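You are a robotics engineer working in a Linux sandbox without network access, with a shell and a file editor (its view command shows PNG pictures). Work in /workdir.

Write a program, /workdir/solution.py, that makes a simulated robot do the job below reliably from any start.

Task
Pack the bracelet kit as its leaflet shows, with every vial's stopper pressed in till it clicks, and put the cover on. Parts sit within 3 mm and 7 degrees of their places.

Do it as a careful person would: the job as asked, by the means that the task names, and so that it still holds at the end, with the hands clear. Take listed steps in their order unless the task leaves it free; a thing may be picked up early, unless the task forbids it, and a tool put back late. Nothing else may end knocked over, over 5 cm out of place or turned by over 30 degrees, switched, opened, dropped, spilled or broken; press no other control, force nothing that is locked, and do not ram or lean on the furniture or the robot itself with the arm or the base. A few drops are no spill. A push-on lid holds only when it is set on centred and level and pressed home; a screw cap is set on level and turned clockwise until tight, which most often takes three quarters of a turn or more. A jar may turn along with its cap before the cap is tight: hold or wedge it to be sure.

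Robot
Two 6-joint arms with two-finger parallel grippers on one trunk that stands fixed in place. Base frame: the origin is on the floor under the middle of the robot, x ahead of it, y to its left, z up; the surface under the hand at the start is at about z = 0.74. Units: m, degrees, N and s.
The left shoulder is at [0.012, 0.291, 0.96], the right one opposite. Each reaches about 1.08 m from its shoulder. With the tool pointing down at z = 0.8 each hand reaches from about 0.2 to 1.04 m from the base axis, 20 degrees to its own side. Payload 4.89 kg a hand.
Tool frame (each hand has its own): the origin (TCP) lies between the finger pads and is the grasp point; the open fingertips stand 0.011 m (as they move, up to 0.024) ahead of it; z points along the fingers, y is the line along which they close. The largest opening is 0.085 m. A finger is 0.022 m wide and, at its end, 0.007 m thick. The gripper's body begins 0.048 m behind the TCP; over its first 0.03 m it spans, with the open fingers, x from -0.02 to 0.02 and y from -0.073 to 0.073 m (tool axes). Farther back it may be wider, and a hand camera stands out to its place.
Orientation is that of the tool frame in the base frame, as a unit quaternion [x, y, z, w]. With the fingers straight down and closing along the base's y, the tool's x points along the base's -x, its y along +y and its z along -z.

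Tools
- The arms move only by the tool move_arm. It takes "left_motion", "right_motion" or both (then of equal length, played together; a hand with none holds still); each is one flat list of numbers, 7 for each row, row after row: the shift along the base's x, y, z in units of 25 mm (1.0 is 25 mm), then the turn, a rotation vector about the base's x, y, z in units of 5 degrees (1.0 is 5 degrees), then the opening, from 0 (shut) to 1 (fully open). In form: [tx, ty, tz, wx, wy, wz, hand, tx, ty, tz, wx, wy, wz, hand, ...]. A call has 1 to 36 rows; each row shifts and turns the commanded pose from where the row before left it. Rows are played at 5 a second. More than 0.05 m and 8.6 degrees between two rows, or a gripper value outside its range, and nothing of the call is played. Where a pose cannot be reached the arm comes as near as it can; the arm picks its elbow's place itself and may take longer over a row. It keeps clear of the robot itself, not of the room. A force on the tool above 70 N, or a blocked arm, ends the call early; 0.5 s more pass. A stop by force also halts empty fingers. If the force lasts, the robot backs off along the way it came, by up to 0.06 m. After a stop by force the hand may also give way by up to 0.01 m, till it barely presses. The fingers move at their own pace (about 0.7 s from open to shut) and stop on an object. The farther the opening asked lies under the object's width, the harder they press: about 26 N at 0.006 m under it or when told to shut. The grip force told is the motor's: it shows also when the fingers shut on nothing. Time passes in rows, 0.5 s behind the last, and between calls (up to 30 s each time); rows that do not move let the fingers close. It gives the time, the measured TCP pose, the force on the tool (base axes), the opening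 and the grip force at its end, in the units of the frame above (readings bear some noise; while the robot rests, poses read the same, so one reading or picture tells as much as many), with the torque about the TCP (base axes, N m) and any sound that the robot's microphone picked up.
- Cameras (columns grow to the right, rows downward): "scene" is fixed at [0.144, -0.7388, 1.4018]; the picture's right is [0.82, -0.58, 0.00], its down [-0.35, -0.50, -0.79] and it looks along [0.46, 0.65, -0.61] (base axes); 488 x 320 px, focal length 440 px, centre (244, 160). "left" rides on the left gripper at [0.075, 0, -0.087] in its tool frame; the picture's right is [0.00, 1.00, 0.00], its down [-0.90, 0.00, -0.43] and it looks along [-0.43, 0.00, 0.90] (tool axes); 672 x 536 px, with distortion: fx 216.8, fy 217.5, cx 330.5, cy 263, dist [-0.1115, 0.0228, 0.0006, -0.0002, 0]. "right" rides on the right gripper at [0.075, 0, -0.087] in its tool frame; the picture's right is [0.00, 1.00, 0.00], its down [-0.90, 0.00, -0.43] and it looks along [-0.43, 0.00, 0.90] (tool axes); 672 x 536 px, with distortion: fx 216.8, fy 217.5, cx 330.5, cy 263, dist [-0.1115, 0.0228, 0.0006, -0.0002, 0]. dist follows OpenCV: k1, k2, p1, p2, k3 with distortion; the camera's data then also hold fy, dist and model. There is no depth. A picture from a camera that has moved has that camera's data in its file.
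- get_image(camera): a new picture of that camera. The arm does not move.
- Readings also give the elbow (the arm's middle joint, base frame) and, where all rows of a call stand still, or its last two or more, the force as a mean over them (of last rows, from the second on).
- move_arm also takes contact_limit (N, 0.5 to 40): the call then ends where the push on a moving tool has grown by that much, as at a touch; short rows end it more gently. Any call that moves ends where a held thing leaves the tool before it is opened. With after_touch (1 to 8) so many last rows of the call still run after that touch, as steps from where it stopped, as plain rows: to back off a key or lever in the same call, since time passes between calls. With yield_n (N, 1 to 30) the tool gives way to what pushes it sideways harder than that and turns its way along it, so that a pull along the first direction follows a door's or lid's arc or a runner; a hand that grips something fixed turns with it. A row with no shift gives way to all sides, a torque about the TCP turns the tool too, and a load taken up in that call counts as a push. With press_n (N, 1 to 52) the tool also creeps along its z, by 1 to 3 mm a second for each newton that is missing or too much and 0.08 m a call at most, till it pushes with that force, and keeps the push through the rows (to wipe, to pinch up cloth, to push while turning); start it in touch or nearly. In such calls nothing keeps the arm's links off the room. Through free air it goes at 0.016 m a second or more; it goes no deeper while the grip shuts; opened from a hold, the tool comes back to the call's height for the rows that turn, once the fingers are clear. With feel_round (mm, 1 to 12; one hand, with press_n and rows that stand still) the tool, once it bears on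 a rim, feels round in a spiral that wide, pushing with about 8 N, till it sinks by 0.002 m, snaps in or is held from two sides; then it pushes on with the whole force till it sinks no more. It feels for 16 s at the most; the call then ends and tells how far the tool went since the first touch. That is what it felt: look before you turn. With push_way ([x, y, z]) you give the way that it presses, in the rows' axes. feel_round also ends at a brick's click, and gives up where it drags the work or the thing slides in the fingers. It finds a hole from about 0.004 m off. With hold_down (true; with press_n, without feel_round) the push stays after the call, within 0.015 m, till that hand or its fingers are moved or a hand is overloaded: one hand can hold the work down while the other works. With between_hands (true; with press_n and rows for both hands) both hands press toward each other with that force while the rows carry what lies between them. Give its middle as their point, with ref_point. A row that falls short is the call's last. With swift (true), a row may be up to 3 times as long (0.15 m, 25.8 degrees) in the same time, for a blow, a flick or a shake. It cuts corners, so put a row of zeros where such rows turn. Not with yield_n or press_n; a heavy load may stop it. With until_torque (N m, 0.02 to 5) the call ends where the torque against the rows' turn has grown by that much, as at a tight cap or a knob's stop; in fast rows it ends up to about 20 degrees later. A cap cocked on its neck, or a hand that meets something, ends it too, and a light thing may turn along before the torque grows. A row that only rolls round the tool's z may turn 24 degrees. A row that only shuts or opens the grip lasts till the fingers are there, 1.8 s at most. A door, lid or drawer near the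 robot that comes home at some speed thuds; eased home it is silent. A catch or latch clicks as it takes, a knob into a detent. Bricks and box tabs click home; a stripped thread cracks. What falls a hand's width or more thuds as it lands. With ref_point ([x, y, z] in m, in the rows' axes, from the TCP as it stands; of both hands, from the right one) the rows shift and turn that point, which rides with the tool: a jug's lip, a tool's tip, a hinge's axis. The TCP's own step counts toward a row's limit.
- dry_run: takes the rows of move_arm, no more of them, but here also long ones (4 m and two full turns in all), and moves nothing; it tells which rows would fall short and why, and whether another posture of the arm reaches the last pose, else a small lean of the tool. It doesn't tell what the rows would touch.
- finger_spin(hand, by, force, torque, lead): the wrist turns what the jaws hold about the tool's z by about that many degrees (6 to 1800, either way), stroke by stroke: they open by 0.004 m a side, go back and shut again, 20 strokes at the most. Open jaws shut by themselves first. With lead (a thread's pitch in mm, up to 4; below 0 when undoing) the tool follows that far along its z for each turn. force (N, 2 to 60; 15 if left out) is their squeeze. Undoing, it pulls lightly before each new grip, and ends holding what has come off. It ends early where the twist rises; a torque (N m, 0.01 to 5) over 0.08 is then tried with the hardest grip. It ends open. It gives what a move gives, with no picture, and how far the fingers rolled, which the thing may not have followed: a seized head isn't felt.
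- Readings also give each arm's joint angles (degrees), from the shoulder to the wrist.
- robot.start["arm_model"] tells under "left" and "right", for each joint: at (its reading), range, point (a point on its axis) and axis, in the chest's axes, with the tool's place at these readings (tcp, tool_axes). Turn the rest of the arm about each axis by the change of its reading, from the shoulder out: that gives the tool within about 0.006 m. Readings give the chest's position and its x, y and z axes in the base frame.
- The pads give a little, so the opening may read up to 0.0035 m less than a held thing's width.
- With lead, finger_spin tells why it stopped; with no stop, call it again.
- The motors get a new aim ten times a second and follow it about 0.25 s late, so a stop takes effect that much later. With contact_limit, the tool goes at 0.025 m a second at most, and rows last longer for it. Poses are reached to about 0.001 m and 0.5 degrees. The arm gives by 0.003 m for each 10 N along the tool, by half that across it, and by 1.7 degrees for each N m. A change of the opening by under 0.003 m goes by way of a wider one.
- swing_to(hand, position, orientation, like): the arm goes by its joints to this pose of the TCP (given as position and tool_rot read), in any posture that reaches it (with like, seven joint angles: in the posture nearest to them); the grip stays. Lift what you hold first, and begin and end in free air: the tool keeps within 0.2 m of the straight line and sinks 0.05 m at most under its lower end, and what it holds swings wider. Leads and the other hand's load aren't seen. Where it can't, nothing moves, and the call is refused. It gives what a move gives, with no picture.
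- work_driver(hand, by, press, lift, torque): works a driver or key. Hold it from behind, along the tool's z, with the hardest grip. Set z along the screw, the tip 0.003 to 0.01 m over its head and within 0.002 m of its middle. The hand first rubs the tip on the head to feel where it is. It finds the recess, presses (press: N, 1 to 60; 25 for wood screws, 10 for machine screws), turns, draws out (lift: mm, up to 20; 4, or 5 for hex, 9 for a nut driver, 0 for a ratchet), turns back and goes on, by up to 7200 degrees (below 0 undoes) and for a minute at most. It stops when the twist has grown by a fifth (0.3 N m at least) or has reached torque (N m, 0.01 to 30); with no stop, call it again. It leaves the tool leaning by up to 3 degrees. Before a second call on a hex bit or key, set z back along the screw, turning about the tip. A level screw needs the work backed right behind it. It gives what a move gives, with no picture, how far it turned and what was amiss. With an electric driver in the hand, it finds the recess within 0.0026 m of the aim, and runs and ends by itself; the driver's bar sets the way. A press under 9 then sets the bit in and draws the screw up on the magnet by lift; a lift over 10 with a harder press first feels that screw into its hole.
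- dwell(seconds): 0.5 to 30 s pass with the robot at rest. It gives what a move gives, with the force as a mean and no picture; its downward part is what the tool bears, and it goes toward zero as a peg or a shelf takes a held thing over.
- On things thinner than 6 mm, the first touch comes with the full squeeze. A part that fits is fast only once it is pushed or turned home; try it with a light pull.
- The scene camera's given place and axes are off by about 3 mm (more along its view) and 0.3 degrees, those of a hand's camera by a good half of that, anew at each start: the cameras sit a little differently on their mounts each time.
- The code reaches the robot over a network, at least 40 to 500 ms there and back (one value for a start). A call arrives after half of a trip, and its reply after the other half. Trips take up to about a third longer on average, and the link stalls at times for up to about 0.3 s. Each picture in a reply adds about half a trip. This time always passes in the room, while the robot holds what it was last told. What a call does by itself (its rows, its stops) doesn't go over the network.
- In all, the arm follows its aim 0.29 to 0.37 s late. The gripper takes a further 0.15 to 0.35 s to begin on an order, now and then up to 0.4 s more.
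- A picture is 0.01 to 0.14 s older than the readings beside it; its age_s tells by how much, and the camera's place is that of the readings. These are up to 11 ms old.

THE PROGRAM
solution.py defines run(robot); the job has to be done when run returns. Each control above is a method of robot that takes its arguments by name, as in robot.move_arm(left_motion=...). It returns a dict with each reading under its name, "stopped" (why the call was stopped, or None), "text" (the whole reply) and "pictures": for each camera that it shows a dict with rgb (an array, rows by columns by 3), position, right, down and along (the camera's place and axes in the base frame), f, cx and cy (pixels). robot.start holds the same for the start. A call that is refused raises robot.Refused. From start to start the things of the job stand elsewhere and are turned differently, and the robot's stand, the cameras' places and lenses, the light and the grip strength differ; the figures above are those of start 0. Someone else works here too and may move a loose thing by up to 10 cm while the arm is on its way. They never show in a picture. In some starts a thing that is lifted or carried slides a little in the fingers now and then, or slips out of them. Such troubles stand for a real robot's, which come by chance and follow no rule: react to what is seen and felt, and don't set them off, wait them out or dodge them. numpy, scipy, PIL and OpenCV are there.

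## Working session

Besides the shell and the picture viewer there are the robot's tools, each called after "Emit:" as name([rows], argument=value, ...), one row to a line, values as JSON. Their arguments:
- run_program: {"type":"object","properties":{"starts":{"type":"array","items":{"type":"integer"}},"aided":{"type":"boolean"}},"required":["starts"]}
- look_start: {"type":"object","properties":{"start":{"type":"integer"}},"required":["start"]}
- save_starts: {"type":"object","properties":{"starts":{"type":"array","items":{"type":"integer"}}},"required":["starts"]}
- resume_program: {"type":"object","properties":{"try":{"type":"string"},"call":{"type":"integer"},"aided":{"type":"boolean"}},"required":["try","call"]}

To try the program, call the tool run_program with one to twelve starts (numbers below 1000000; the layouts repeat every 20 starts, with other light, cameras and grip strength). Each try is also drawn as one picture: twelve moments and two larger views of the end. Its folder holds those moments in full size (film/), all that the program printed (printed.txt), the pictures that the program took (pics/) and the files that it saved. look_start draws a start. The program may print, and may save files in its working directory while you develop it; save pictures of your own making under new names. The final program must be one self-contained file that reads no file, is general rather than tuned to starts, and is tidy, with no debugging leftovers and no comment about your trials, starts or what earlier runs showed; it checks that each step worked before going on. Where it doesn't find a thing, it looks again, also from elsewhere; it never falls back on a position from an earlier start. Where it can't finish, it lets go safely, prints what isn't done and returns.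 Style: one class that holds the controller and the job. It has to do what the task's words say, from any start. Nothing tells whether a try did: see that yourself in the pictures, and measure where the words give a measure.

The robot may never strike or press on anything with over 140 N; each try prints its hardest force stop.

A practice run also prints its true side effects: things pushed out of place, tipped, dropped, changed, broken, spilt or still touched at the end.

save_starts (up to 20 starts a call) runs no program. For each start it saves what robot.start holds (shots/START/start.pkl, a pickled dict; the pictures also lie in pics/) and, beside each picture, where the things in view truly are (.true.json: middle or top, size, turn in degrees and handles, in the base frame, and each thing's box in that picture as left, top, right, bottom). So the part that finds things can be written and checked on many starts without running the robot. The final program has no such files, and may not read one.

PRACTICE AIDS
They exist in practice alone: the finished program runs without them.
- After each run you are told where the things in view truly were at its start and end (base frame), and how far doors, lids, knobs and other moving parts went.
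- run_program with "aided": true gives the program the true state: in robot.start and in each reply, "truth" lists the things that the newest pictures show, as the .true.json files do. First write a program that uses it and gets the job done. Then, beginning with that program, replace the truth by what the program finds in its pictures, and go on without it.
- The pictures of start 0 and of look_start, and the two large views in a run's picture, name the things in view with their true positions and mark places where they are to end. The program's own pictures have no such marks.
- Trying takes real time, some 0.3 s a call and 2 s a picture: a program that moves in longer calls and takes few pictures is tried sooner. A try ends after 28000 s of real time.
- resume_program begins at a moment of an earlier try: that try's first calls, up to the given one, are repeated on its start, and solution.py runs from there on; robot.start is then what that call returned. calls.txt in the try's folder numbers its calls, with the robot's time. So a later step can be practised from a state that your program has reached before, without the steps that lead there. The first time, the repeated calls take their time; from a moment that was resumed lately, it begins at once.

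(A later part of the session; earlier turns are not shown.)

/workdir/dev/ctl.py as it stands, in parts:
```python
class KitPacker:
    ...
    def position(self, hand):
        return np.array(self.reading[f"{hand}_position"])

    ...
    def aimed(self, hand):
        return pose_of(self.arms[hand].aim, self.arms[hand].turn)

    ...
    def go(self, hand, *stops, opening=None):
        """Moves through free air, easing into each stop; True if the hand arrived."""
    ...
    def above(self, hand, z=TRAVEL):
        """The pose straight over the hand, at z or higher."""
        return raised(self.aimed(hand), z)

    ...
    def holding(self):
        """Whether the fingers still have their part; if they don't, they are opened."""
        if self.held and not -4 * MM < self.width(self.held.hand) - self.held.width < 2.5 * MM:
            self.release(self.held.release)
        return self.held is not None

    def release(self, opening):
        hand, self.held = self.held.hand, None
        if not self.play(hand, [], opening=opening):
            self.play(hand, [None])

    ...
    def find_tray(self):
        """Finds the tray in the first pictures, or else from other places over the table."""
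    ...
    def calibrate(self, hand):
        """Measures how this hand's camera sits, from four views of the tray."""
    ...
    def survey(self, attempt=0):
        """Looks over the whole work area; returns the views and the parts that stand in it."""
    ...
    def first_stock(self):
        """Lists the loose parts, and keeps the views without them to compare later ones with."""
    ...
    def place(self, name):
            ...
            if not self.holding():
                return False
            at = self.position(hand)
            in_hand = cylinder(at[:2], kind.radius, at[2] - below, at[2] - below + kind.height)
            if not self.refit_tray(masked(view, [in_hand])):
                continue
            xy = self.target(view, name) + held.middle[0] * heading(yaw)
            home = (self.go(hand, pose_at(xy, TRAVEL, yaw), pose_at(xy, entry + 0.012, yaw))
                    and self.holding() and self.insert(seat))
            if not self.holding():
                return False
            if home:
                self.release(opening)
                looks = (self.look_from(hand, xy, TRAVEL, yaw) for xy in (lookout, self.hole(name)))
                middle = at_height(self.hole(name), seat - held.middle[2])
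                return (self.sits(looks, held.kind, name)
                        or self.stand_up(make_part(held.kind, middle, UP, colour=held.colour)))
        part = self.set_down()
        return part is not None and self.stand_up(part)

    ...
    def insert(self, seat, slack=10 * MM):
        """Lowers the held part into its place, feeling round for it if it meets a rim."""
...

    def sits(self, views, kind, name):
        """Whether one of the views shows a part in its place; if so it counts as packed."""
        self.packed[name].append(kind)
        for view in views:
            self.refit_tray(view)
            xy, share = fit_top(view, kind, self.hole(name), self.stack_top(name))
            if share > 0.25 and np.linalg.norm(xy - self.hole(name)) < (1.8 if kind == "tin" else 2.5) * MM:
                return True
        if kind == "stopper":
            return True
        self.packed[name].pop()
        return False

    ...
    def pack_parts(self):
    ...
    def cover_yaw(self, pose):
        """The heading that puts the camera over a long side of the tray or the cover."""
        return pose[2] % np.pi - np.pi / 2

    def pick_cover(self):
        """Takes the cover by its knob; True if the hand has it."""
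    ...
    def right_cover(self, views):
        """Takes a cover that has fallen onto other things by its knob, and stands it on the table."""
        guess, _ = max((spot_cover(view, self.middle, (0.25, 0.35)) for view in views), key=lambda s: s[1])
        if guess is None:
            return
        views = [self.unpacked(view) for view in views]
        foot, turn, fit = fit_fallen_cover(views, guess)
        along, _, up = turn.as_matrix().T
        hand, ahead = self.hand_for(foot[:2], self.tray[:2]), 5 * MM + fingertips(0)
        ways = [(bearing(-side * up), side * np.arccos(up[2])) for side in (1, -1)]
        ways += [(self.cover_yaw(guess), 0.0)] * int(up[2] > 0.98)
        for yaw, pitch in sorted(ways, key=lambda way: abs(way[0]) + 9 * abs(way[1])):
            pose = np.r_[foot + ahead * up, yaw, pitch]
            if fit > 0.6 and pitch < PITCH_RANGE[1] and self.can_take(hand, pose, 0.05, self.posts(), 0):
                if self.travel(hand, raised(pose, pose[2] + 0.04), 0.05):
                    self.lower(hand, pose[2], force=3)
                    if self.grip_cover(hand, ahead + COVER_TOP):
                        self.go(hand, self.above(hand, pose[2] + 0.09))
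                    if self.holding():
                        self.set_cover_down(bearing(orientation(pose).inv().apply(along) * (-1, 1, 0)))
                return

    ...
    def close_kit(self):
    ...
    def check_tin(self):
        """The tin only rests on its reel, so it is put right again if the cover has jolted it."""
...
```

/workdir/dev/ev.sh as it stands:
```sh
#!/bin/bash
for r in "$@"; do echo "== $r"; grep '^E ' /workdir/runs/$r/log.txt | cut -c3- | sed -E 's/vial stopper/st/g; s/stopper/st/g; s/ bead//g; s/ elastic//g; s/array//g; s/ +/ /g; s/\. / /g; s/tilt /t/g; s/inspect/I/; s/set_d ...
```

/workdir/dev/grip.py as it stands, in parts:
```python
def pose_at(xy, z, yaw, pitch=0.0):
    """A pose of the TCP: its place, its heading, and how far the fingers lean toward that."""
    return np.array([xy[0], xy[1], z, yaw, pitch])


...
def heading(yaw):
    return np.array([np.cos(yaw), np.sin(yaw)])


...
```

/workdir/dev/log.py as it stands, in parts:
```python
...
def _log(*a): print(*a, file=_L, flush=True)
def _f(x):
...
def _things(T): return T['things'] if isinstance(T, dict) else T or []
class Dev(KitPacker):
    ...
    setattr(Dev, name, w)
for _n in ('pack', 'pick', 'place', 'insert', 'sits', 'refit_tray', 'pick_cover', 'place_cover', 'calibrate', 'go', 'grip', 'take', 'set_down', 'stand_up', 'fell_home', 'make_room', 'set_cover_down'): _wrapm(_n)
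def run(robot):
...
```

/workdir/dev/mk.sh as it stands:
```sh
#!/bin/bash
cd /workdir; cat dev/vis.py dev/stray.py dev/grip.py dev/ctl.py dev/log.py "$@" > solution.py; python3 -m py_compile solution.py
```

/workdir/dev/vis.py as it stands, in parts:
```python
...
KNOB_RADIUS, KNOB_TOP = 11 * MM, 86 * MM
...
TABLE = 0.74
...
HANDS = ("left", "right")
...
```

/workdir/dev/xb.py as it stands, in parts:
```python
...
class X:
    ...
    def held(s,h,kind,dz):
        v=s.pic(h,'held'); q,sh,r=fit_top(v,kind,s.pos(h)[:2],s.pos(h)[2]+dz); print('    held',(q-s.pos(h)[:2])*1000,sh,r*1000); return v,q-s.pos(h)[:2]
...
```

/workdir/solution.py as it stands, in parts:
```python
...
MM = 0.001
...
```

```bash
cd /workdir; sed -n 826,880p runs/025_start5/log.txt | cut -c1-260; echo ......; sed -n 1015,1066p runs/025_start5/log.txt | cut -c1-260
```

```text
  < go True
  > go (left,[715.  147.5 900.    0.    0. ]) #261
    #262 t617 left [715.7 147.5 899.9] err [ 0.7  0.  -0.1] rot [-0.11 -0.11 -0.  ] yaw -0 pitch 0 F [0.1, 0.6, 0.0] M [0.0, 0.02, 0.01] w 0.042  
  < go True
    pic #263 left pick
       fit_cover ([ 669.   -23.5 1535.9],0.8040) -> ([ 669.7  -26.4 1520.4],[775.  25. 875. 925.])
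       fit_top (tin,[690.  147.5],0.7570,(4,2.5000,1.2000)) -> ([689.7 146.6],0.9583)
  > go (left,[689.7 146.6 900.    0.    0. ],[689.7 146.6 810.4   0.    0. ]) #263
    #264 t620 left [691.3 147.1 810.1] err [ 1.5  0.5 -0.3] rot [-0.11 -0.11 -0.  ] yaw -0 pitch 0 F [0.3, -0.5, -1.0] M [-0.01, -0.01, 0.02] w 0.042  
  < go True
    #265 t623 left [691.3 146.7 768.4] err [ 1.4  0.1 -1. ] rot [-0.11 -0.22 -0.  ] yaw -0 pitch 0 F [0.0, 0.2, 0.3] M [-0.03, 0.0, -0.01] w 0.042 {'contact_limit': 5} 
    pic #266 left pick
       fit_top (tin,[689.7 146.6],0.7570) -> ([689.8 146.8],1.0000)
  > grip (left,{kind=tin colour=None middle=[ 1.6  0.  19.9] axis=[   -0.    -0. -1000.] width=0.0300}) #266
    #267 t625 left [691.  146.8 768.5] err [ 1.1  0.2 -0.9] rot [-0.11 -0.22 -0.  ] yaw -0 pitch 0 F [0.1, 0.3, -0.1] M [0.01, -0.03, 0.04] w 0.0297  
  < grip True
  < pick True
  > place (black) #267
  > go (left,[689.9 146.6 900.   -0.    0.1],[594.1  14.7 900.  785.4   0. ]) #267
    #268 t630 left [595.3  14.9 900. ] err [ 1.1  0.2 -0. ] rot [ 0.03 -0.36  0.18] yaw 45 pitch 0 F [0.6, 0.6, -1.3] M [-0.01, -0.02, -0.01] w 0.0297  
  < go True
      TRUE clasp tin [ 0.9 -0.3 20. ] tilt 0
    pic #269 left place
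  > refit_tray (view) #269
       fit_tray ([  532.5    -1.8 -1623.2],(3,2)) -> ([  531.8    -2.3 -1625.7],142)
       fit_tray ([  531.8    -2.3 -1625.7],(1.5000,1)) -> ([  531.8    -2.3 -1625.8],170)
  < refit_tray True
  > go (left,[550.  -74.2 900.  785.4   0. ],[550.  -74.2 815.4 785.4   0. ]) #269
    #270 t633 left [550.4 -73.  815.4] err [ 0.5  1.2 -0. ] rot [ 0.28 -0.38  0.18] yaw 45 pitch 0 F [0.5, -0.6, -0.6] M [0.01, -0.01, -0.02] w 0.0297  
  < go True
  > insert (0.8034) #270
    #271 t635 left [550.5 -73.  803.2] err [0.6 1.1 1.3] rot [ 0.11 -0.3   0.17] yaw 45 pitch 0 F [-0.1, 0.3, 2.4] M [-0.03, 0.03, 0.03] w 0.0297 {'contact_limit': 6} 
  < insert True
    #272 t636 left [550.3 -72.9 801.6] err [ 0.4  1.2 -0.3] rot [ 0.11 -0.3   0.17] yaw 45 pitch 0 F [0.5, -0.2, -0.3] M [0.01, 0.02, 0.0] w 0.0349  
  > sits (.,tin,black) #272
  > go (left,[549.9 -74.1 900.  785.6   0.4],[594.1  14.7 900.  785.4   0. ]) #272
    #273 t639 left [595.1  14.9 901. ] err [1.  0.1 1. ] rot [ 0.03 -0.36  0.18] yaw 45 pitch 0 F [0.3, -0.4, -0.1] M [-0.02, 0.0, -0.03] w 0.0349  
  < go True
    pic #274 left sits
  > refit_tray (view) #274
       fit_tray ([  531.8    -2.3 -1625.8],(3,2)) -> ([  531.9    -2.5 -1626.7],135)
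       fit_tray ([  531.9    -2.5 -1626.7],(1.5000,1)) -> ([  531.9    -2.5 -1626.9],166)
  < refit_tray True
       fit_top (tin,[548.8 -75.6],0.7920) -> ([549.2 -72.9],1.0000)
  > go (left,[601.8 -22.3 900.  785.4   0. ]) #274
    #275 t641 left [601.3 -21.9 900.1] err [-0.6  0.4  0.1] rot [ 0.18 -0.42  0.18] yaw 45 pitch 0 F [-0.4, 1.4, -0.4] M [0.0, -0.01, 0.0] w 0.0349  
  < go True
    pic #276 left sits
  > refit_tray (view) #276
       fit_tray ([  531.9    -2.5 -1626.9],(3,2)) -> ([  532.     -2.6 -1626.2],100)
       fit_tray ([  532.     -2.6 -1626.2],(1.5000,1)) -> ([  532.     -2.6 -1627.1],117)
  < refit_tray True
       fit_top (tin,[548.9 -75.7],0.7920) -> ([549.3 -73.1],1.0000)
  < sits False
E FAIL #276 sits (tin,black)
......
  > go (right,[ 580.5 -165.7  900.     0.     0. ]) #309
    #310 t737 right [ 579.4 -165.9  900.4] err [-1.  -0.3  0.4] rot [-0.11  0.23 -0.11] yaw -0 pitch 0 F [0.2, -0.5, 0.2] M [-0.01, 0.02, 0.0] w 0.0425  
  < go True
    pic #311 right pick
       fit_top (tin,[ 555.5 -165.7],0.7570,(4,2.5000,1.2000)) -> ([ 555.2 -166. ],1.0000)
  > go (right,[ 555.2 -166.   900.   436.3    0. ],[ 555.2 -166.   810.4  436.3    0. ]) #311
    #312 t741 right [ 554.8 -165.8  810.2] err [-0.4  0.2 -0.2] rot [-0.14  0.09 -0.18] yaw 25 pitch 0 F [0.1, -0.1, -0.7] M [-0.03, -0.01, -0.02] w 0.0425  
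  < go True
    #313 t744 right [ 555.5 -165.8  770.5] err [0.3 0.1 1.1] rot [-0.13  0.08 -0.17] yaw 25 pitch -0 F [-0.3, 0.2, -0.7] M [-0.01, 0.01, 0.0] w 0.0425 {'contact_limit': 5} 
    pic #314 right pick
       fit_top (tin,[ 555.2 -166. ],0.7570) -> ([ 555.6 -165.9],1.0000)
  > grip (right,{kind=tin colour=None middle=[ 0.1 -0.  22. ] axis=[   -0.    -0. -1000.] width=0.0300}) #314
    #315 t746 right [ 555.5 -165.8  770.5] err [0.3 0.1 1.1] rot [-0.13  0.08 -0.17] yaw 25 pitch -0 F [-0.3, -0.1, -0.4] M [0.04, 0.02, 0.04] w 0.0288  
  < grip True
  < pick True
  > place (black) #315
  > go (right,[ 555.2 -165.9  900.   436.2   -0.1],[593.9  14.9 900.  785.4   0. ]) #315
    #316 t750 right [594.6  15.6 899.9] err [ 0.7  0.6 -0.1] rot [-0.06 -0.15 -0.08] yaw 45 pitch 0 F [-0.4, 0.2, -0.2] M [-0.03, 0.01, 0.01] w 0.0288  
  < go True
      TRUE clasp tin [ 0.9  0.1 22.9] tilt 0
    pic #317 right place
  > refit_tray (view) #317
       fit_tray ([  532.3    -1.6 -1624.6],(3,2)) -> ([  532.1    -1.7 -1623.5],150)
       fit_tray ([  532.1    -1.7 -1623.5],(1.5000,1)) -> ([  532.1    -1.6 -1623.7],172)
  < refit_tray True
  > go (right,[549.4 -74.6 900.  785.4   0. ],[549.4 -74.6 817.5 785.4   0. ]) #317
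    #318 t753 right [547.6 -74.8 817.6] err [-1.8 -0.2  0.1] rot [-0.11 -0.04 -0.08] yaw 45 pitch 0 F [0.4, 0.1, -0.9] M [0.01, -0.02, 0.0] w 0.0288  
  < go True
  > insert (0.8055) #318
    #319 t754 right [549.7 -73.5 805.8] err [0.4 1.1 0. ] rot [-0.1  -0.05 -0.07] yaw 45 pitch -0 F [0.4, -0.1, 0.7] M [-0.02, -0.03, -0.01] w 0.0288 {'contact_limit': 6} ["stopped in row 4 (right hand): the force on the tool changed by as much as was asked; t
  < insert True
    #320 t756 right [549.7 -73.5 805.8] err [0.4 1.1 0. ] rot [-0.1  -0.05 -0.07] yaw 45 pitch -0 F [0.2, -0.8, -0.2] M [0.0, 0.03, 0.01] w 0.035  
  > sits (.,tin,black) #320
  > go (right,[549.3 -74.6 900.  785.3  -0. ],[593.9  14.9 900.  785.4   0. ]) #320
    #321 t759 right [593.3  15.4 899.5] err [-0.6  0.4 -0.5] rot [-0.11 -0.04 -0.08] yaw 45 pitch 0 F [0.2, -0.5, 0.2] M [0.01, -0.01, 0.04] w 0.035  
  < go True
    pic #322 right sits
  > refit_tray (view) #322
       fit_tray ([  532.1    -1.6 -1623.7],(3,2)) -> ([  532.4    -1.9 -1622.9],152)
       fit_tray ([  532.4    -1.9 -1622.9],(1.5000,1)) -> ([  532.3    -1.8 -1623.1],178)
  < refit_tray True
       fit_top (tin,[549.5 -74.8],0.7920) -> ([549.3 -72.8],1.0000)
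  > go (right,[602.3 -21.6 900.  785.4   0. ]) #322
    #323 t760 right [602.7 -21.7 899.8] err [ 0.3 -0.1 -0.2] rot [-0.    0.   -0.08] yaw 45 pitch 0 F [-0.2, 0.9, 0.1] M [0.04, 0.01, 0.03] w 0.035  
  < go True
    pic #324 right sits
  > refit_tray (view) #324
       fit_tray ([  532.3    -1.8 -1623.1],(3,2)) -> ([  532.4    -1.9 -1622.7],110)
       fit_tray ([  532.4    -1.9 -1622.7],(1.5000,1)) -> ([  532.3    -1.9 -1622.3],134)
  < refit_tray True
       fit_top (tin,[549.6 -74.9],0.7920) -> ([549.4 -72.9],1.0000)
  < sits False
```

```bash
cd /workdir; cat dev/ed.py; cp dev/ctl.py dev/ctl_v2.py; python3 - <<'E'
import sys; sys.path.insert(0,'dev')
s=open('dev/ctl.py').read()
old='''                    and self.holding() and self.insert(seat))
            if not self.holding():
                return False
            if home:
                self.release(opening)
'''
new='''                    and self.holding() and self.insert(seat)
                    and (held.kind != "tin" or self.centre(xy, seat)))
            if not self.holding():
                return False
            if home:
                self.release(opening)
'''
assert s.count(old)==1; s=s.replace(old,new)
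old='''    def sits(self, views, kind, name):
'''
new='''    def centre(self, xy, seat):
        """No hole guides the tin, so it is lifted and set down anew until the hand is right at xy."""
        hand = self.held.hand
        for _ in range(4):
            off = xy - self.position(hand)[:2]
            if np.linalg.norm(off) < 0.7 * MM:
                break
            pose = self.above(hand, seat + 8 * MM) + np.r_[0.6 * off, 0, 0, 0]
            if not (self.go(hand, pose) and self.holding() and self.insert(seat)):
                return False
        return True

'''+old
assert s.count(old)==1; s=s.replace(old,new)
open('dev/ctl.py','w').write(s)
E
sed -i "s/'make_room', 'set_cover_down'): _wrapm/'make_room', 'set_cover_down', 'centre'): _wrapm/" dev/log.py
dev/mk.sh; wc -l solution.py
```

```text
class F:
    def __init__(s,p): s.p=p; s.s=open(p).read()
    def cut(s,a,b,new):
        i=s.s.index(a); j=s.s.index(b,i+1) if b else len(s.s); s.s=s.s[:i]+new+s.s[j:]
    def rep(s,a,b):
        assert s.s.count(a)>=1,a; s.s=s.s.replace(a,b)
    def save(s): open(s.p,'w').write(s.s)
1746 solution.py
```

Emit:
run_program(starts=[101,102,103,104])

```text
start 101: the program ran to its end; ended at 658 s after 306 calls; force stops 0; side effects: none; picture: runs/026_start101/film.png
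truly, at the start (base frame, m): kit tray middle [0.697, 0.117, 0.75], turned -90.0 degrees; red bead vial middle [0.674, -0.141, 0.763], turned 86.0 degrees; orange bead vial middle [0.807, 0.234, 0.763], turned 0.0 degrees; yellow bead vial middle [0.814, -0.07, 0.763], turned -160.0 degrees; green bead vial middle [0.587, 0.215, 0.763], turned -21.0 degrees; teal bead vial middle [0.58, 0.326, 0.763], turned -67.0 degrees; blue bead vial middle [0.786, -0.134, 0.763], turned 163.0 degrees; purple bead vial middle [0.657, 0.315, 0.763], turned -169.0 degrees; pink bead vial middle [0.545, -0.172, 0.763], turned -38.0 degrees; black elastic reel middle [0.607, -0.03, 0.755], turned -71.0 degrees; white elastic reel middle [0.756, 0.28, 0.755], turned 108.0 degrees; clasp tin middle [0.785, 0.345, 0.748], turned -126.0 degrees; kit cover middle [0.81, 0.09, 0.783], turned -90.0 degrees; vial stopper middle [0.51, 0.115, 0.748], turned -29.0 degrees; vial stopper middle [0.523, 0.249, 0.748], turned 120.0 degrees; vial stopper middle [0.836, 0.324, 0.748], turned 77.0 degrees
truly, at the end (base frame, m): kit tray middle [0.698, 0.12, 0.75], turned -90.0 degrees; kit cover middle [0.699, 0.121, 0.787], turned -90.0 degrees; stopper knob middle [0.598, -0.361, 0.757], turned 90.0 degrees; round red stone middle [0.675, 0.538, 0.746], turned -90.0 degrees; round blue stone middle [0.675, 0.482, 0.746], turned -90.0 degrees; dark stopper stand middle [0.7, -0.508, 0.766], turned -90.0 degrees; stopper knob middle [0.653, -0.361, 0.757], turned 90.0 degrees; gold disc bead middle [0.598, -0.305, 0.754], turned -90.0 degrees; white ball bead middle [0.653, -0.305, 0.756], turned -90.0 degrees; square orange stone middle [0.74, 0.538, 0.746], turned -125.0 degrees; oval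 teal stone middle [0.74, 0.482, 0.746], turned -20.0 degrees; bead board middle [0.68, -0.333, 0.747], turned -90.0 degrees; white ball bead middle [0.708, -0.305, 0.756], turned -90.0 degrees; bottle stopper middle [0.815, -0.508, 0.807], turned -90.0 degrees
The kit is packed and covered.

start 102: the program ran to its end; ended at 845 s after 362 calls; force stops 0; side effects: none; picture: runs/026_start102/film.png
truly, at the start (base frame, m): kit tray middle [0.63, 0.044, 0.75], turned -92.0 degrees; red bead vial middle [0.542, -0.18, 0.763], turned -167.0 degrees; orange bead vial middle [0.616, 0.215, 0.763], turned -6.0 degrees; yellow bead vial middle [0.485, -0.124, 0.763], turned -162.0 degrees; green bead vial middle [0.73, 0.296, 0.763], turned -153.0 degrees; teal bead vial middle [0.57, 0.301, 0.763], turned -130.0 degrees; blue bead vial middle [0.466, 0.019, 0.763], turned -101.0 degrees; purple bead vial middle [0.535, 0.167, 0.763], turned 163.0 degrees; pink bead vial middle [0.652, -0.2, 0.763], turned 118.0 degrees; black elastic reel middle [0.546, -0.243, 0.755], turned -11.0 degrees; white elastic reel middle [0.521, 0.076, 0.755], turned -164.0 degrees; clasp tin middle [0.685, 0.212, 0.748], turned -103.0 degrees; kit cover middle [0.755, 0.033, 0.783], turned -88.0 degrees; vial stopper middle [0.453, -0.047, 0.748], turned -136.0 degrees; vial stopper middle [0.529, -0.069, 0.748], turned -179.0 degrees; vial stopper middle [0.467, 0.23, 0.748], turned 178.0 degrees
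truly, at the end (base frame, m): kit tray middle [0.636, 0.04, 0.75], turned -95.0 degrees; kit cover middle [0.636, 0.039, 0.787], turned -95.0 degrees; stopper knob middle [0.547, -0.411, 0.757], turned 90.0 degrees; stopper knob middle [0.602, -0.411, 0.757], turned 90.0 degrees; dark stopper stand middle [0.65, -0.558, 0.766], turned -90.0 degrees; gold disc bead middle [0.547, -0.355, 0.754], turned -90.0 degrees; round red stone middle [0.625, 0.488, 0.746], turned -90.0 degrees; round blue stone middle [0.625, 0.432, 0.746], turned -90.0 degrees; white ball bead middle [0.602, -0.355, 0.756], turned -90.0 degrees; bead board middle [0.63, -0.383, 0.747], turned -90.0 degrees; square orange stone middle [0.69, 0.488, 0.746], turned -125.0 degrees; white ball bead middle [0.657, -0.355, 0.756], turned -90.0 degrees; oval teal stone middle [0.69, 0.432, 0.746], turned -20.0 degrees; bottle stopper middle [0.765, -0.506, 0.807], turned -90.0 degrees; bottle stopper middle [0.765, -0.558, 0.807], turned -90.0 degrees; gold disc bead middle [0.712, -0.411, 0.754], turned -90.0 degrees
The kit is packed and covered.

start 103: the program ran to its end; ended at 931 s after 400 calls; force stops 0; side effects: none; picture: runs/026_start103/film.png
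truly, at the start (base frame, m): kit tray middle [0.539, -0.009, 0.75], turned -90.0 degrees; red bead vial middle [0.413, -0.122, 0.763], turned 36.0 degrees; orange bead vial middle [0.47, 0.159, 0.763], turned 56.0 degrees; yellow bead vial middle [0.397, -0.017, 0.763], turned -63.0 degrees; green bead vial middle [0.365, 0.261, 0.763], turned 140.0 degrees; teal bead vial middle [0.583, 0.179, 0.763], turned 41.0 degrees; blue bead vial middle [0.535, -0.226, 0.763], turned 131.0 degrees; purple bead vial middle [0.41, 0.218, 0.763], turned -91.0 degrees; pink bead vial middle [0.752, -0.222, 0.763], turned -25.0 degrees; black elastic reel middle [0.575, -0.308, 0.755], turned 108.0 degrees; white elastic reel middle [0.652, 0.232, 0.755], turned -114.0 degrees; clasp tin middle [0.394, 0.089, 0.748], turned 6.0 degrees; kit cover middle [0.676, -0.012, 0.783], turned -90.0 degrees; vial stopper middle [0.364, -0.067, 0.748], turned 131.0 degrees; vial stopper middle [0.346, -0.014, 0.748], turned 117.0 degrees; vial stopper middle [0.683, 0.13, 0.748], turned -149.0 degrees
truly, at the end (base frame, m): kit tray middle [0.542, -0.009, 0.75], turned -90.0 degrees; red bead vial middle [0.563, 0.076, 0.768], turned 35.0 degrees; orange bead vial middle [0.563, 0.037, 0.768], turned 1.0 degrees; yellow bead vial middle [0.563, -0.001, 0.768], turned -114.0 degrees; green bead vial middle [0.564, -0.038, 0.768], turned 92.0 degrees; teal bead vial middle [0.521, 0.075, 0.768], turned 41.0 degrees; blue bead vial middle [0.521, 0.037, 0.768], turned -179.0 degrees; purple bead vial middle [0.521, -0.001, 0.768], turned -41.0 degrees; white elastic reel middle [0.521, -0.082, 0.76], turned -59.0 degrees; clasp tin middle [0.564, -0.083, 0.783], turned -39.0 degrees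; kit cover middle [0.543, -0.008, 0.787], turned -90.0 degrees; vial stopper middle [0.521, 0.037, 0.793], turned -179.0 degrees; vial stopper middle [0.521, 0.075, 0.793], turned 117.0 degrees; vial stopper middle [0.563, 0.037, 0.793], turned -149.0 degrees; vial stopper middle [0.521, -0.039, 0.793], turned -167.0 degrees; vial stopper middle [0.563, 0.076, 0.793], turned 128.0 degrees
The kit is packed and covered.

start 104: the program ran to its end; ended at 711 s after 309 calls; force stops 0; side effects: none; picture: runs/026_start104/film.png
truly, at the start (base frame, m): kit tray middle [0.575, 0.09, 0.75], turned -90.0 degrees; red bead vial middle [0.648, -0.063, 0.763], turned 46.0 degrees; orange bead vial middle [0.569, 0.245, 0.763], turned 75.0 degrees; yellow bead vial middle [0.49, -0.135, 0.763], turned 135.0 degrees; green bead vial middle [0.475, 0.093, 0.763], turned 15.0 degrees; teal bead vial middle [0.442, 0.154, 0.763], turned -88.0 degrees; blue bead vial middle [0.736, -0.044, 0.763], turned -127.0 degrees; purple bead vial middle [0.468, 0.271, 0.763], turned 116.0 degrees; pink bead vial middle [0.535, -0.13, 0.763], turned -95.0 degrees; black elastic reel middle [0.732, -0.163, 0.755], turned -68.0 degrees; white elastic reel middle [0.442, 0.351, 0.755], turned -172.0 degrees; clasp tin middle [0.393, 0.166, 0.748], turned 25.0 degrees; kit cover middle [0.73, 0.146, 0.783], turned -85.0 degrees; vial stopper middle [0.49, 0.174, 0.748], turned -165.0 degrees; vial stopper middle [0.63, 0.279, 0.748], turned -140.0 degrees; vial stopper middle [0.484, 0.037, 0.748], turned -42.0 degrees
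truly, at the end (base frame, m): kit tray middle [0.577, 0.09, 0.75], turned -92.0 degrees; kit cover middle [0.577, 0.09, 0.787], turned -92.0 degrees; dark stopper stand middle [0.6, -0.508, 0.766], turned -90.0 degrees; round red stone middle [0.575, 0.538, 0.746], turned -90.0 degrees; round blue stone middle [0.575, 0.482, 0.746], turned -90.0 degrees; stopper knob middle [0.497, -0.361, 0.757], turned 90.0 degrees; stopper knob middle [0.552, -0.361, 0.757], turned 90.0 degrees; square orange stone middle [0.64, 0.538, 0.746], turned -125.0 degrees; oval teal stone middle [0.64, 0.482, 0.746], turned -20.0 degrees; gold disc bead middle [0.497, -0.305, 0.754], turned -90.0 degrees; bottle stopper middle [0.715, -0.508, 0.807], turned -90.0 degrees; bottle stopper middle [0.715, -0.456, 0.807], turned -90.0 degrees; white ball bead middle [0.552, -0.305, 0.756], turned -90.0 degrees; bead board middle [0.58, -0.333, 0.747], turned -90.0 degrees; pale stock block middle [0.715, -0.508, 0.766], turned -90.0 degrees; white ball bead middle [0.607, -0.305, 0.756], turned -90.0 degrees
The kit is packed and covered.
```

View /workdir/runs/026_start103/film.png

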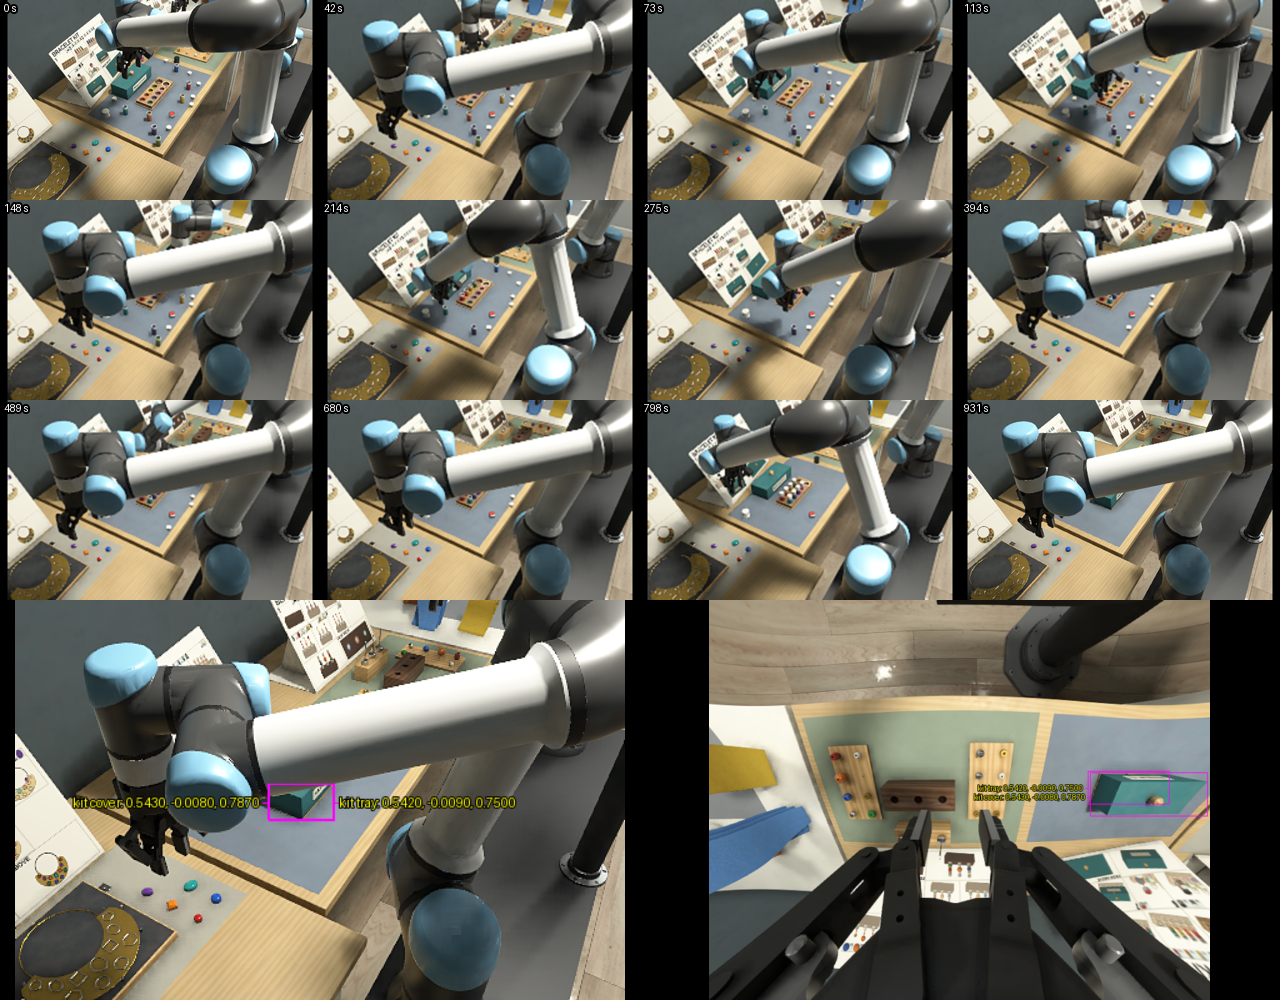

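```bash
cd /workdir; W=170 dev/ev.sh 026_start101 026_start102 026_start103 026_start104; for s in 101 102 103 104; do grep -A12 "> centre" runs/026_start$s/log.txt | grep -c insert; grep "fit_top (tin" runs/026_start$s/log.txt | tail -1; done; ls runs/026_start103
```

```text
== 026_start101

survey #35 19 new [] ODD 
end feels 2 calls 306 pics 98 t 658.1 cpu 21
== 026_start102

survey #35 19 new [] ODD 
FAIL #211 pick left st 467 230 748.5 t0/0 s0.73
survey #228 7 new [' st 539 248 748.5 t0/0 s0.76'] ODD 
I #240  st 539 248 748.4 t0/180 s0.46 TRUE None
end feels 6 calls 362 pics 113 t 844.6 cpu 26
== 026_start103

survey #35 19 new [] ODD 
STOP #140 stopped in row 17 right hand: the held thing left the tool; the commanded pose is now the measured
FAIL #140 go 
FAIL #142 place pink
survey #160 11 new [] ODD 
FS vial  vial 771 -123 751.0 t90/31 s0.27 vial 719 -111 826.0 t180/0 s0.02 vial 721 -74 828.3 t142/-54 s0.01 vial 544 75 803.2 t0/0 s0.01
I #172 pink vial 771 -123 750.7 t90/31 s0.32 TRUE None | T [ 1. -0] 'w' 0.0219 | D 630 -190 751.0 t90/-68
I #192 pink vial 634 -198 751.3 t90/-67 s0.40 TRUE None | T [113. 28] 'w' 0.0219 | D 555 -220 763.0 t0/-121
I #212 pink vial 555 -222 762.7 t0/0 s0.26 TRUE None
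end feels 3 calls 400 pics 123 t 931.1 cpu 39
== 026_start104

survey #35 19 new [] ODD 
end feels 1 calls 309 pics 98 t 711.0 cpu 18
0
       fit_top (tin,[719.5  48.4],0.7920) -> ([719.2  49.3],1.0000)
3
       fit_top (tin,[651.1 -32.9],0.7920) -> ([650.6 -33.8],1.0000)
0
       fit_top (tin,[561.7 -83.3],0.7920) -> ([561.6 -84.9],1.0000)
0
       fit_top (tin,[596.   17.3],0.7920) -> ([596.2  17.5],1.0000)
calls.txt
film
film.png
log.txt
looks.pkl
pics
printed.txt
solution.py
```

```bash
cd /workdir; grep -H "held thing left" runs/01[2-6]*/log.txt runs/02[0156]*/log.txt | grep -v "^.*:E " | sed -E 's/ err.*stopped in/ /' | cut -c1-130
```

```text
runs/012_start4/log.txt:    #45 t107 left [649.3 -28.1 901. ]  row 11 (left hand): the held thing left the tool; the commanded pos
runs/013_start11/log.txt:    #55 t143 left [513.7 -22.4 902.1]  row 16 (left hand): the held thing left the tool; the commanded po
runs/013_start8/log.txt:    #43 t113 right [550.4 -82.1 900.7]  row 13 (right hand): the held thing left the tool; the commanded p
runs/014_start13/log.txt:    #296 t602 left [678.1 140.5 923.1]  row 1 (left hand): the held thing left the tool; the commanded po
runs/014_start15/log.txt:    #169 t473 left [712.  274.3 900.9]  row 11 (left hand): the held thing left the tool; the commanded p
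runs/021_start15/log.txt:    #286 t762 left [ 487.5 -136.2  900.8]  row 12 (left hand): the held thing left the tool; the commande
runs/021_start17/log.txt:    #163 t347 left [454.8 -97.6 899. ]  row 9 (left hand): the held thing left the tool; the commanded po
runs/021_start17/log.txt:    #327 t707 left [739.4 307.9 899.5]  row 10 (left hand): the held thing left the tool; the commanded p
runs/025_start5/log.txt:    #160 t369 right [469.4  -3.2 901. ]  row 14 (right hand): the held thing left the tool; the commanded 
runs/026_start103/log.txt:    #140 t318 right [623.6 -36.9 902.4]  row 17 (right hand): the held thing left the tool; the commande
```

```bash
cd /workdir; sed -i 's/if fit > 0.6 and pitch/if fit > 0.8 and pitch/' dev/ctl.py
cat > dev/covdrop.py <<'E'
# practice harness: lets go of the cover part-way to the tray again and again, and lets the controller recover
def _run(s):
    s.cap = 620; s.find_tray()
    for h in HANDS: s.calibrate(h)
    s.first_stock(); s.pack_parts()
    order = [(0.15, 0), (0.3, 0), (0.75, 0), (1, 0.008), (0.55, 0), (0.9, 0), (0.4, 0)]
    if s.middle[0] > 0.6: order = [order[i] for i in (5, 2, 4, 1, 3, 6, 0)]
    for frac, beyond in order:
        if not s.pick_cover(): s.survey(); continue
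        hand, below = s.held.hand, s.held.middle[2]
        carry = TABLE + KNOB_TOP + below + 0.005; s.go(hand, s.above(hand, carry)); a = s.aimed(hand); yaw = s.cover_yaw(s.tray)
        b = pose_at(s.tray[:2] + beyond * heading(yaw), carry, yaw); s.go(hand, a + frac * (b - a)); gap = np.linalg.norm(s.position(hand)[:2] - s.tray[:2]); s.holding() and s.release(0.04); s.robot.dwell(seconds=1.5)
        for attempt in range(2):
            V, _ = s.survey(attempt); T = {t['name']: t for L in _P[-8:] for t in _things(L['truth'])}; c = T['kit cover']
            _log('E DROP', frac, 'gap %.3f' % gap, c['centre'], c['yaw'], c['tilt'], 'tin', T.get('clasp tin', {}).get('centre'), 'noted', _f(s.cover))
            if s.cover is None: s.right_cover(V)
            if s.cover is not None: break
        else: return
        s.check_tin()
    s.close_kit()
Dev.run = _run
E
dev/mk.sh dev/covdrop.py
```

```text
(no output)
```

Emit:
run_program(starts=[4,1], aided=true)

```text
start 4: the program ran to its end; ended at 1287 s after 548 calls; force stops 0; side effects: none; picture: runs/027_start4/film.png
truly, at the start (base frame, m): kit tray middle [0.575, 0.09, 0.75], turned -90.0 degrees; red bead vial middle [0.648, -0.063, 0.763], turned 46.0 degrees; orange bead vial middle [0.569, 0.245, 0.763], turned 75.0 degrees; yellow bead vial middle [0.49, -0.135, 0.763], turned 135.0 degrees; green bead vial middle [0.475, 0.093, 0.763], turned 15.0 degrees; teal bead vial middle [0.442, 0.154, 0.763], turned -88.0 degrees; blue bead vial middle [0.736, -0.044, 0.763], turned -127.0 degrees; purple bead vial middle [0.468, 0.271, 0.763], turned 116.0 degrees; pink bead vial middle [0.535, -0.13, 0.763], turned -95.0 degrees; black elastic reel middle [0.732, -0.163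, 0.755], turned -68.0 degrees; white elastic reel middle [0.442, 0.351, 0.755], turned -172.0 degrees; clasp tin middle [0.393, 0.166, 0.748], turned 25.0 degrees; kit cover middle [0.73, 0.146, 0.783], turned -85.0 degrees; vial stopper middle [0.49, 0.174, 0.748], turned -165.0 degrees; vial stopper middle [0.63, 0.279, 0.748], turned -140.0 degrees; vial stopper middle [0.484, 0.037, 0.748], turned -42.0 degrees
truly, at the end (base frame, m): kit tray middle [0.581, 0.084, 0.75], turned -93.0 degrees; kit cover middle [0.582, 0.084, 0.787], turned -93.0 degrees; kit leaflet middle [0.926, 0.025, 0.873], turned -94.0 degrees; dark stopper stand middle [0.6, -0.508, 0.766], turned -90.0 degrees; stopper knob middle [0.497, -0.361, 0.757], turned 90.0 degrees; stopper knob middle [0.552, -0.361, 0.757], turned 90.0 degrees; gold disc bead middle [0.497, -0.305, 0.754], turned -90.0 degrees; bottle stopper middle [0.715, -0.508, 0.807], turned -90.0 degrees; bottle stopper middle [0.715, -0.456, 0.807], turned -90.0 degrees; white ball bead middle [0.552, -0.305, 0.756], turned -90.0 degrees; bead board middle [0.58, -0.333, 0.747], turned -90.0 degrees; pale stock block middle [0.715, -0.508, 0.766], turned -90.0 degrees; white ball bead middle [0.607, -0.305, 0.756], turned -90.0 degrees; gold disc bead middle [0.662, -0.361, 0.754], turned -90.0 degrees; gold disc bead middle [0.662, -0.305, 0.754], turned -90.0 degrees; oval teal stone middle [0.64, 0.482, 0.746], turned -20.0 degrees

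start 1: the program ran to its end; ended at 1023 s after 413 calls; force stops 0; side effects: none; picture: runs/027_start1/film.png
truly, at the start (base frame, m): kit tray middle [0.697, 0.117, 0.75], turned -90.0 degrees; red bead vial middle [0.674, -0.141, 0.763], turned 86.0 degrees; orange bead vial middle [0.807, 0.234, 0.763], turned 0.0 degrees; yellow bead vial middle [0.814, -0.07, 0.763], turned -160.0 degrees; green bead vial middle [0.587, 0.214, 0.763], turned -21.0 degrees; teal bead vial middle [0.58, 0.325, 0.763], turned -67.0 degrees; blue bead vial middle [0.786, -0.135, 0.763], turned 163.0 degrees; purple bead vial middle [0.657, 0.315, 0.763], turned -169.0 degrees; pink bead vial middle [0.545, -0.172, 0.763], turned -38.0 degrees; black elastic reel middle [0.607, -0.03, 0.755], turned -71.0 degrees; white elastic reel middle [0.756, 0.28, 0.755], turned 108.0 degrees; clasp tin middle [0.785, 0.344, 0.748], turned -126.0 degrees; kit cover middle [0.81, 0.09, 0.783], turned -90.0 degrees; vial stopper middle [0.51, 0.115, 0.748], turned -29.0 degrees; vial stopper middle [0.523, 0.249, 0.748], turned 120.0 degrees; vial stopper middle [0.836, 0.324, 0.748], turned 77.0 degrees
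truly, at the end (base frame, m): kit tray middle [0.697, 0.118, 0.75], turned -90.0 degrees; red bead vial middle [0.717, 0.204, 0.768], turned 85.0 degrees; orange bead vial middle [0.718, 0.166, 0.768], turned 0.0 degrees; yellow bead vial middle [0.718, 0.128, 0.768], turned 145.0 degrees; green bead vial middle [0.717, 0.09, 0.768], turned -76.0 degrees; teal bead vial middle [0.676, 0.204, 0.768], turned -66.0 degrees; blue bead vial middle [0.675, 0.166, 0.768], turned -147.0 degrees; purple bead vial middle [0.676, 0.128, 0.768], turned -120.0 degrees; pink bead vial middle [0.676, 0.09, 0.768], turned 12.0 degrees; black elastic reel middle [0.718, 0.046, 0.76], turned -111.0 degrees; white elastic reel middle [0.676, 0.046, 0.76], turned 164.0 degrees; clasp tin middle [0.718, 0.048, 0.783], turned -171.0 degrees; kit cover middle [0.865, 0.129, 0.783], turned -91.0 degrees; vial stopper middle [0.675, 0.166, 0.793], turned 20.0 degrees; vial stopper middle [0.718, 0.166, 0.793], turned 175.0 degrees; vial stopper middle [0.717, 0.09, 0.793], turned 152.0 degrees
```

```bash
cd /workdir; W=200 dev/ev.sh 027_start4 027_start1 | grep -v "^survey"
```

```text
== 027_start4

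DROP 0.15 gap 0.137 [0.708 0.136 0.783] -86.0 0 tin [0.598 0.011 0.783] noted [ 706.8 135.7 1638.1]
DROP 0.3 gap 0.096 [0.678 0.121 0.792] -88.0 13 tin [0.598 0.011 0.783] noted [ 679.2 121.8 1599.3]
FAIL #362 pick_cover 
FAIL #382 pick_cover 
FAIL #402 pick_cover 
FAIL #422 pick_cover 
FAIL #442 pick_cover 
FAIL #462 pick_cover 
FAIL #486 pick_cover 
fallen [670.6 121.5 793.4] [25 1 83] t25 fit 0.82
STOP #510 stopped in row 6 left hand: the held thing left the tool; the commanded pose is now the measured o
FAIL #510 go 
end feels 4 calls 548 pics 196 t 1286.8 cpu 89
== 027_start1

FAIL #151 pick left st 555 130 748.5 t0/0 s0.75
I #180  st 576 59 747.7 t0/180 s0.53 TRUE st [510 115 748] t0
FAIL #357 refit_tray view
FAIL #357 refit_tray view
FAIL #357 refit_tray view
DROP 0.9 gap 0.011 [0.705 0.118 0.795] -90.0 10 tin [0.718 0.048 0.783] noted None
fallen [706.5 119 789.1] [ 6 -2 89] t6 fit 0.84
set_cover_down #367 [ 807.2 129.4 1576.8]
DROP 0.75 gap 0.028 [0.865 0.129 0.783] -91.0 180 tin [0.718 0.048 0.783] noted None
fallen [924.8 113.5 770.5] [ 45 -25 118] t50 fit 0.67
DROP 0.75 gap 0.028 [0.865 0.129 0.783] -91.0 180 tin [0.718 0.048 0.783] noted None
fallen [910.5 100.4 779.4] [ 54 -11 106] t55 fit 0.66
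end feels 0 calls 413 pics 139 t 1022.1 cpu 65
```

```bash
cd /workdir; awk '/DROP 0.3/{f=1} f' runs/027_start4/log.txt | grep -v "go (\|< go\|pic #" | sed -n 1,16p | cut -c1-230; echo ...; awk '/FAIL #486/{f=1} f' runs/027_start4/log.txt | grep -v "> go (\|< go\|survey\|fit_tray\|refit" | sed -n '/fallen/,$p' | head -40 | cut -c1-230
```

```text
E DROP 0.3 gap 0.096 [0.678, 0.121, 0.792] -88.0 13 tin [0.598, 0.011, 0.783] noted [ 679.2  121.8 1599.3]
  > sits (.,tin,black) #357
    #358 t840 right [ 450.5 -519.4 1049.6] err [ 0.5  0.6 -0.4] rot [-0.11  0.   -0.11] yaw -0 pitch 0 F [0.3, -0.3, -0.5] M [0.01, 0.02, -0.01] w 0.0846  
    #359 t845 left [671.2  10.9 899.9] err [-0.2  0.1 -0.1] rot [-0.   -0.11  0.11] yaw -0 pitch 0 F [0.3, 0.2, 0.5] M [-0.01, -0.02, 0.02] w 0.0852  
  > refit_tray (view) #360
       fit_tray ([  579.8    83.9 -1630.9],(3,2)) -> ([  580.6    84.  -1629.2],90)
       fit_tray ([  580.6    84.  -1629.2],(1.5000,1)) -> ([  580.6    84.  -1629.7],116)
  < refit_tray True
       fit_top (tin,[597.3  10.9],0.7920) -> ([597.6  10.8],1.0000)
  < sits True
  > pick_cover () #360
    #361 t848 left [754.9 123.1 930.9] err [ 0.7 -0.8  0.9] rot [-0.23 -0.12 -0.37] yaw 2 pitch 0 F [-0.4, -0.3, -0.4] M [0.01, 0.0, 0.02] w 0.0379  
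       fit_cover ([ 679.2  121.8 1605.7],0.8040) -> ([ 680.8  120.5 1600.2],[ 200.  275.    0. 1000.])
  < pick_cover False
E FAIL #362 pick_cover ()
    #363 t852 left [554.4 167.2 960.6] err [-0.6 -0.3  0.6] rot [-0.11 -0.11  0.23] yaw -0 pitch 0 F [-0.4, -0.3, 0.1] M [-0.02, 0.01, 0.02] w 0.0849  
...
E fallen [670.6 121.5 793.4] [25.  1. 83.] tilt 25 fit 0.82
    #507 t1203 left [691.4 121.1 878.4] err [ 0.   0.9 -0.4] rot [-0.08  0.05  0.07] yaw -4 pitch -25 F [-0.6, 0.6, -0.8] M [0.01, -0.02, -0.01] w 0.0505  
    #508 t1206 left [690.9 120.  839.5] err [-0.5 -0.2  0.7] rot [-0.08  0.05  0.07] yaw -4 pitch -25 F [-0.9, -0.3, -0.3] M [-0.01, 0.04, 0.01] w 0.0505 {'contact_limit': 3} 
  > grip (left,{kind=cover colour=None middle=[ 0.  0. 93.] axis=[   -0.    -0. -1000.] width=0.0220}) #508
    #509 t1207 left [690.  120.2 840. ] err [-1.4 -0.   1.2] rot [-0.08  0.05  0.07] yaw -4 pitch -25 F [0.2, 0.2, 0.8] M [0.02, -0.02, 0.02] w 0.0215  
  < grip True
    #510 t1210 left [691.1 119.8 928.5] err [0. 0. 0.] rot [0. 0. 0.] yaw -4 pitch -25 F [-0.1, 0.3, -0.7] M [-0.01, -0.05, 0.0] w 0.0  ['stopped in row 6 (left hand): the held thing left the tool; the commanded pose is now the me
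E STOP #510 stopped in row 6 (left hand): the held thing left the tool; the commanded pose is now the measured o
E FAIL #510 go 
    #511 t1211 left [691.1 119.7 928.4] err [ 0.  -0.1 -0.1] rot [0. 0. 0.] yaw -4 pitch -25 F [0.1, 0.6, -0.2] M [0.03, 0.01, 0.0] w 0.0507  
    #512 t1215 left [505.1 128.3 958.3] err [ 0.1  0.8 -1.7] rot [0.   0.11 0.  ] yaw -0 pitch 0 F [-0.7, -0.2, 0.7] M [0.0, -0.02, -0.02] w 0.0852  
    #513 t1216 left [505.5 127.1 960.4] err [ 0.5 -0.4  0.4] rot [0.   0.11 0.  ] yaw -0 pitch 0 F [-0.2, 0.0, -1.0] M [0.0, 0.03, 0.03] w 0.0852  
    #515 t1219 left [504.3 307.7 961. ] err [-0.7  0.2  1. ] rot [ 0.11 -0.34 -0.11] yaw -0 pitch 0 F [0.2, -0.6, -0.4] M [-0.01, 0.02, -0.03] w 0.0852  
    #517 t1222 left [674.9 308.3 960.3] err [-0.1  0.8  0.3] rot [ 0.11 -0.23 -0.11] yaw -0 pitch 0 F [0.7, 0.0, -0.5] M [-0.02, 0.08, 0.01] w 0.0852  
    #519 t1225 left [675.1 127.3 960.3] err [ 0.1 -0.2  0.3] rot [-0.11  0.   -0.11] yaw -0 pitch 0 F [-0.3, 0.2, 0.5] M [0.04, 0.0, -0.03] w 0.0852  
    #521 t1230 left [ 450.2  518.8 1050.2] err [ 0.2 -1.2  0.2] rot [-0.23  0.   -0.  ] yaw -0 pitch 0 F [0.5, -0.7, -0.1] M [-0.03, -0.02, -0.03] w 0.0852  
    #522 t1235 right [504.8 -33.  960.6] err [-0.2 -0.5  0.6] rot [ 0.11  0.   -0.11] yaw -0 pitch 0 F [0.1, -1.1, -0.1] M [0.0, 0.01, 0.01] w 0.0846  
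    #524 t1238 right [ 504.4 -212.   958.7] err [-0.6  0.5 -1.3] rot [ 0.23 -0.11 -0.11] yaw -0 pitch 0 F [-0.5, -0.2, -0.1] M [0.01, -0.01, -0.01] w 0.0846  
    #526 t1240 right [ 675.2 -212.3  958.3] err [ 0.2  0.2 -1.7] rot [ 0.11  0.   -0.11] yaw -0 pitch 0 F [-0.5, -0.1, 0.9] M [-0.04, -0.01, -0.02] w 0.0846  
    #528 t1243 right [675.  -32.2 959.6] err [ 0.   0.3 -0.4] rot [ 0.11  0.   -0.11] yaw -0 pitch 0 F [0.2, 0.1, 0.6] M [-0.01, 0.0, -0.01] w 0.0846  
       fit_cover ([ 698.   120.5 1675.5],0.8040) -> ([ 701.1  120.7 1704. ],[1000.  925. 1000.  750.])
  seen [] [ 701.1  120.7 1704. ]
    #530 t1254 right [ 450.3 -519.3 1050. ] err [ 0.3  0.7 -0. ] rot [ 0.11 -0.11 -0.11] yaw -0 pitch 0 F [-1.1, 0.5, -0.3] M [-0.02, -0.03, 0.0] w 0.0846  
    #531 t1259 left [655.3  78.5 929.9] err [-0.5 -0.9 -0.1] rot [0.12 0.23 0.26] yaw -3 pitch 0 F [-0.6, 0.6, 0.3] M [-0.01, 0.0, -0.01] w 0.0852  
    pic #532 left covered
       fit_cover ([  581.     83.9 -1631.4],0.8080) -> ([  592.     91.  -1632.3],[175.  25. 325. 775.])
  > sits (.,tin,black) #532
    #533 t1261 left [673.3  10.1 900.4] err [ 0.7 -0.7  0.4] rot [0.23 0.   0.  ] yaw -0 pitch 0 F [0.6, -0.3, -0.2] M [0.01, -0.06, 0.01] w 0.0852  
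    pic #534 left sits
       fit_top (tin,[597.5  10.7],0.7920) -> ([597.7  10.7],1.0000)
  < sits True
  > pick_cover () #534
    #535 t1264 left [775.2 130.8 929.9] err [-0.3  0.1 -0.1] rot [ 0.24 -0.1  -0.18] yaw 8 pitch 0 F [-0.5, 0.1, 0.0] M [0.01, -0.01, 0.04] w 0.038  
    pic #536 left pick_cover
       fit_cover ([ 701.1  120.7 1675.5],0.8040) -> ([ 701.3  120.5 1702.3],[1000. 1000. 1000.  950.])
    #537 t1268 left [701.2 119.7 872.4] err [-0.  -0.8  0.4] rot [ 0.24 -0.1  -0.08] yaw 8 pitch 0 F [0.5, 0.3, 0.2] M [0.01, 0.01, 0.02] w 0.038  
    #538 t1270 left [700.6 120.2 831.9] err [-0.6 -0.2 -0.1] rot [ 0.23 -0.09 -0.08] yaw 8 pitch 0 F [0.3, 0.3, -0.4] M [0.01, -0.01, 0.01] w 0.038 {'contact_limit': 5} 
    pic #539 left pick_cover
       fit_cover ([ 701.3  120.5 1702.3],0.8040) -> ([ 700.8  120.4 1702.4],[975. 975. 950. 225.])
  > grip (left,{kind=cover colour=None middle=[ 0.   0.  91.9] axis=[   -0.    -0. -1000.] width=0.0220}) #539
```

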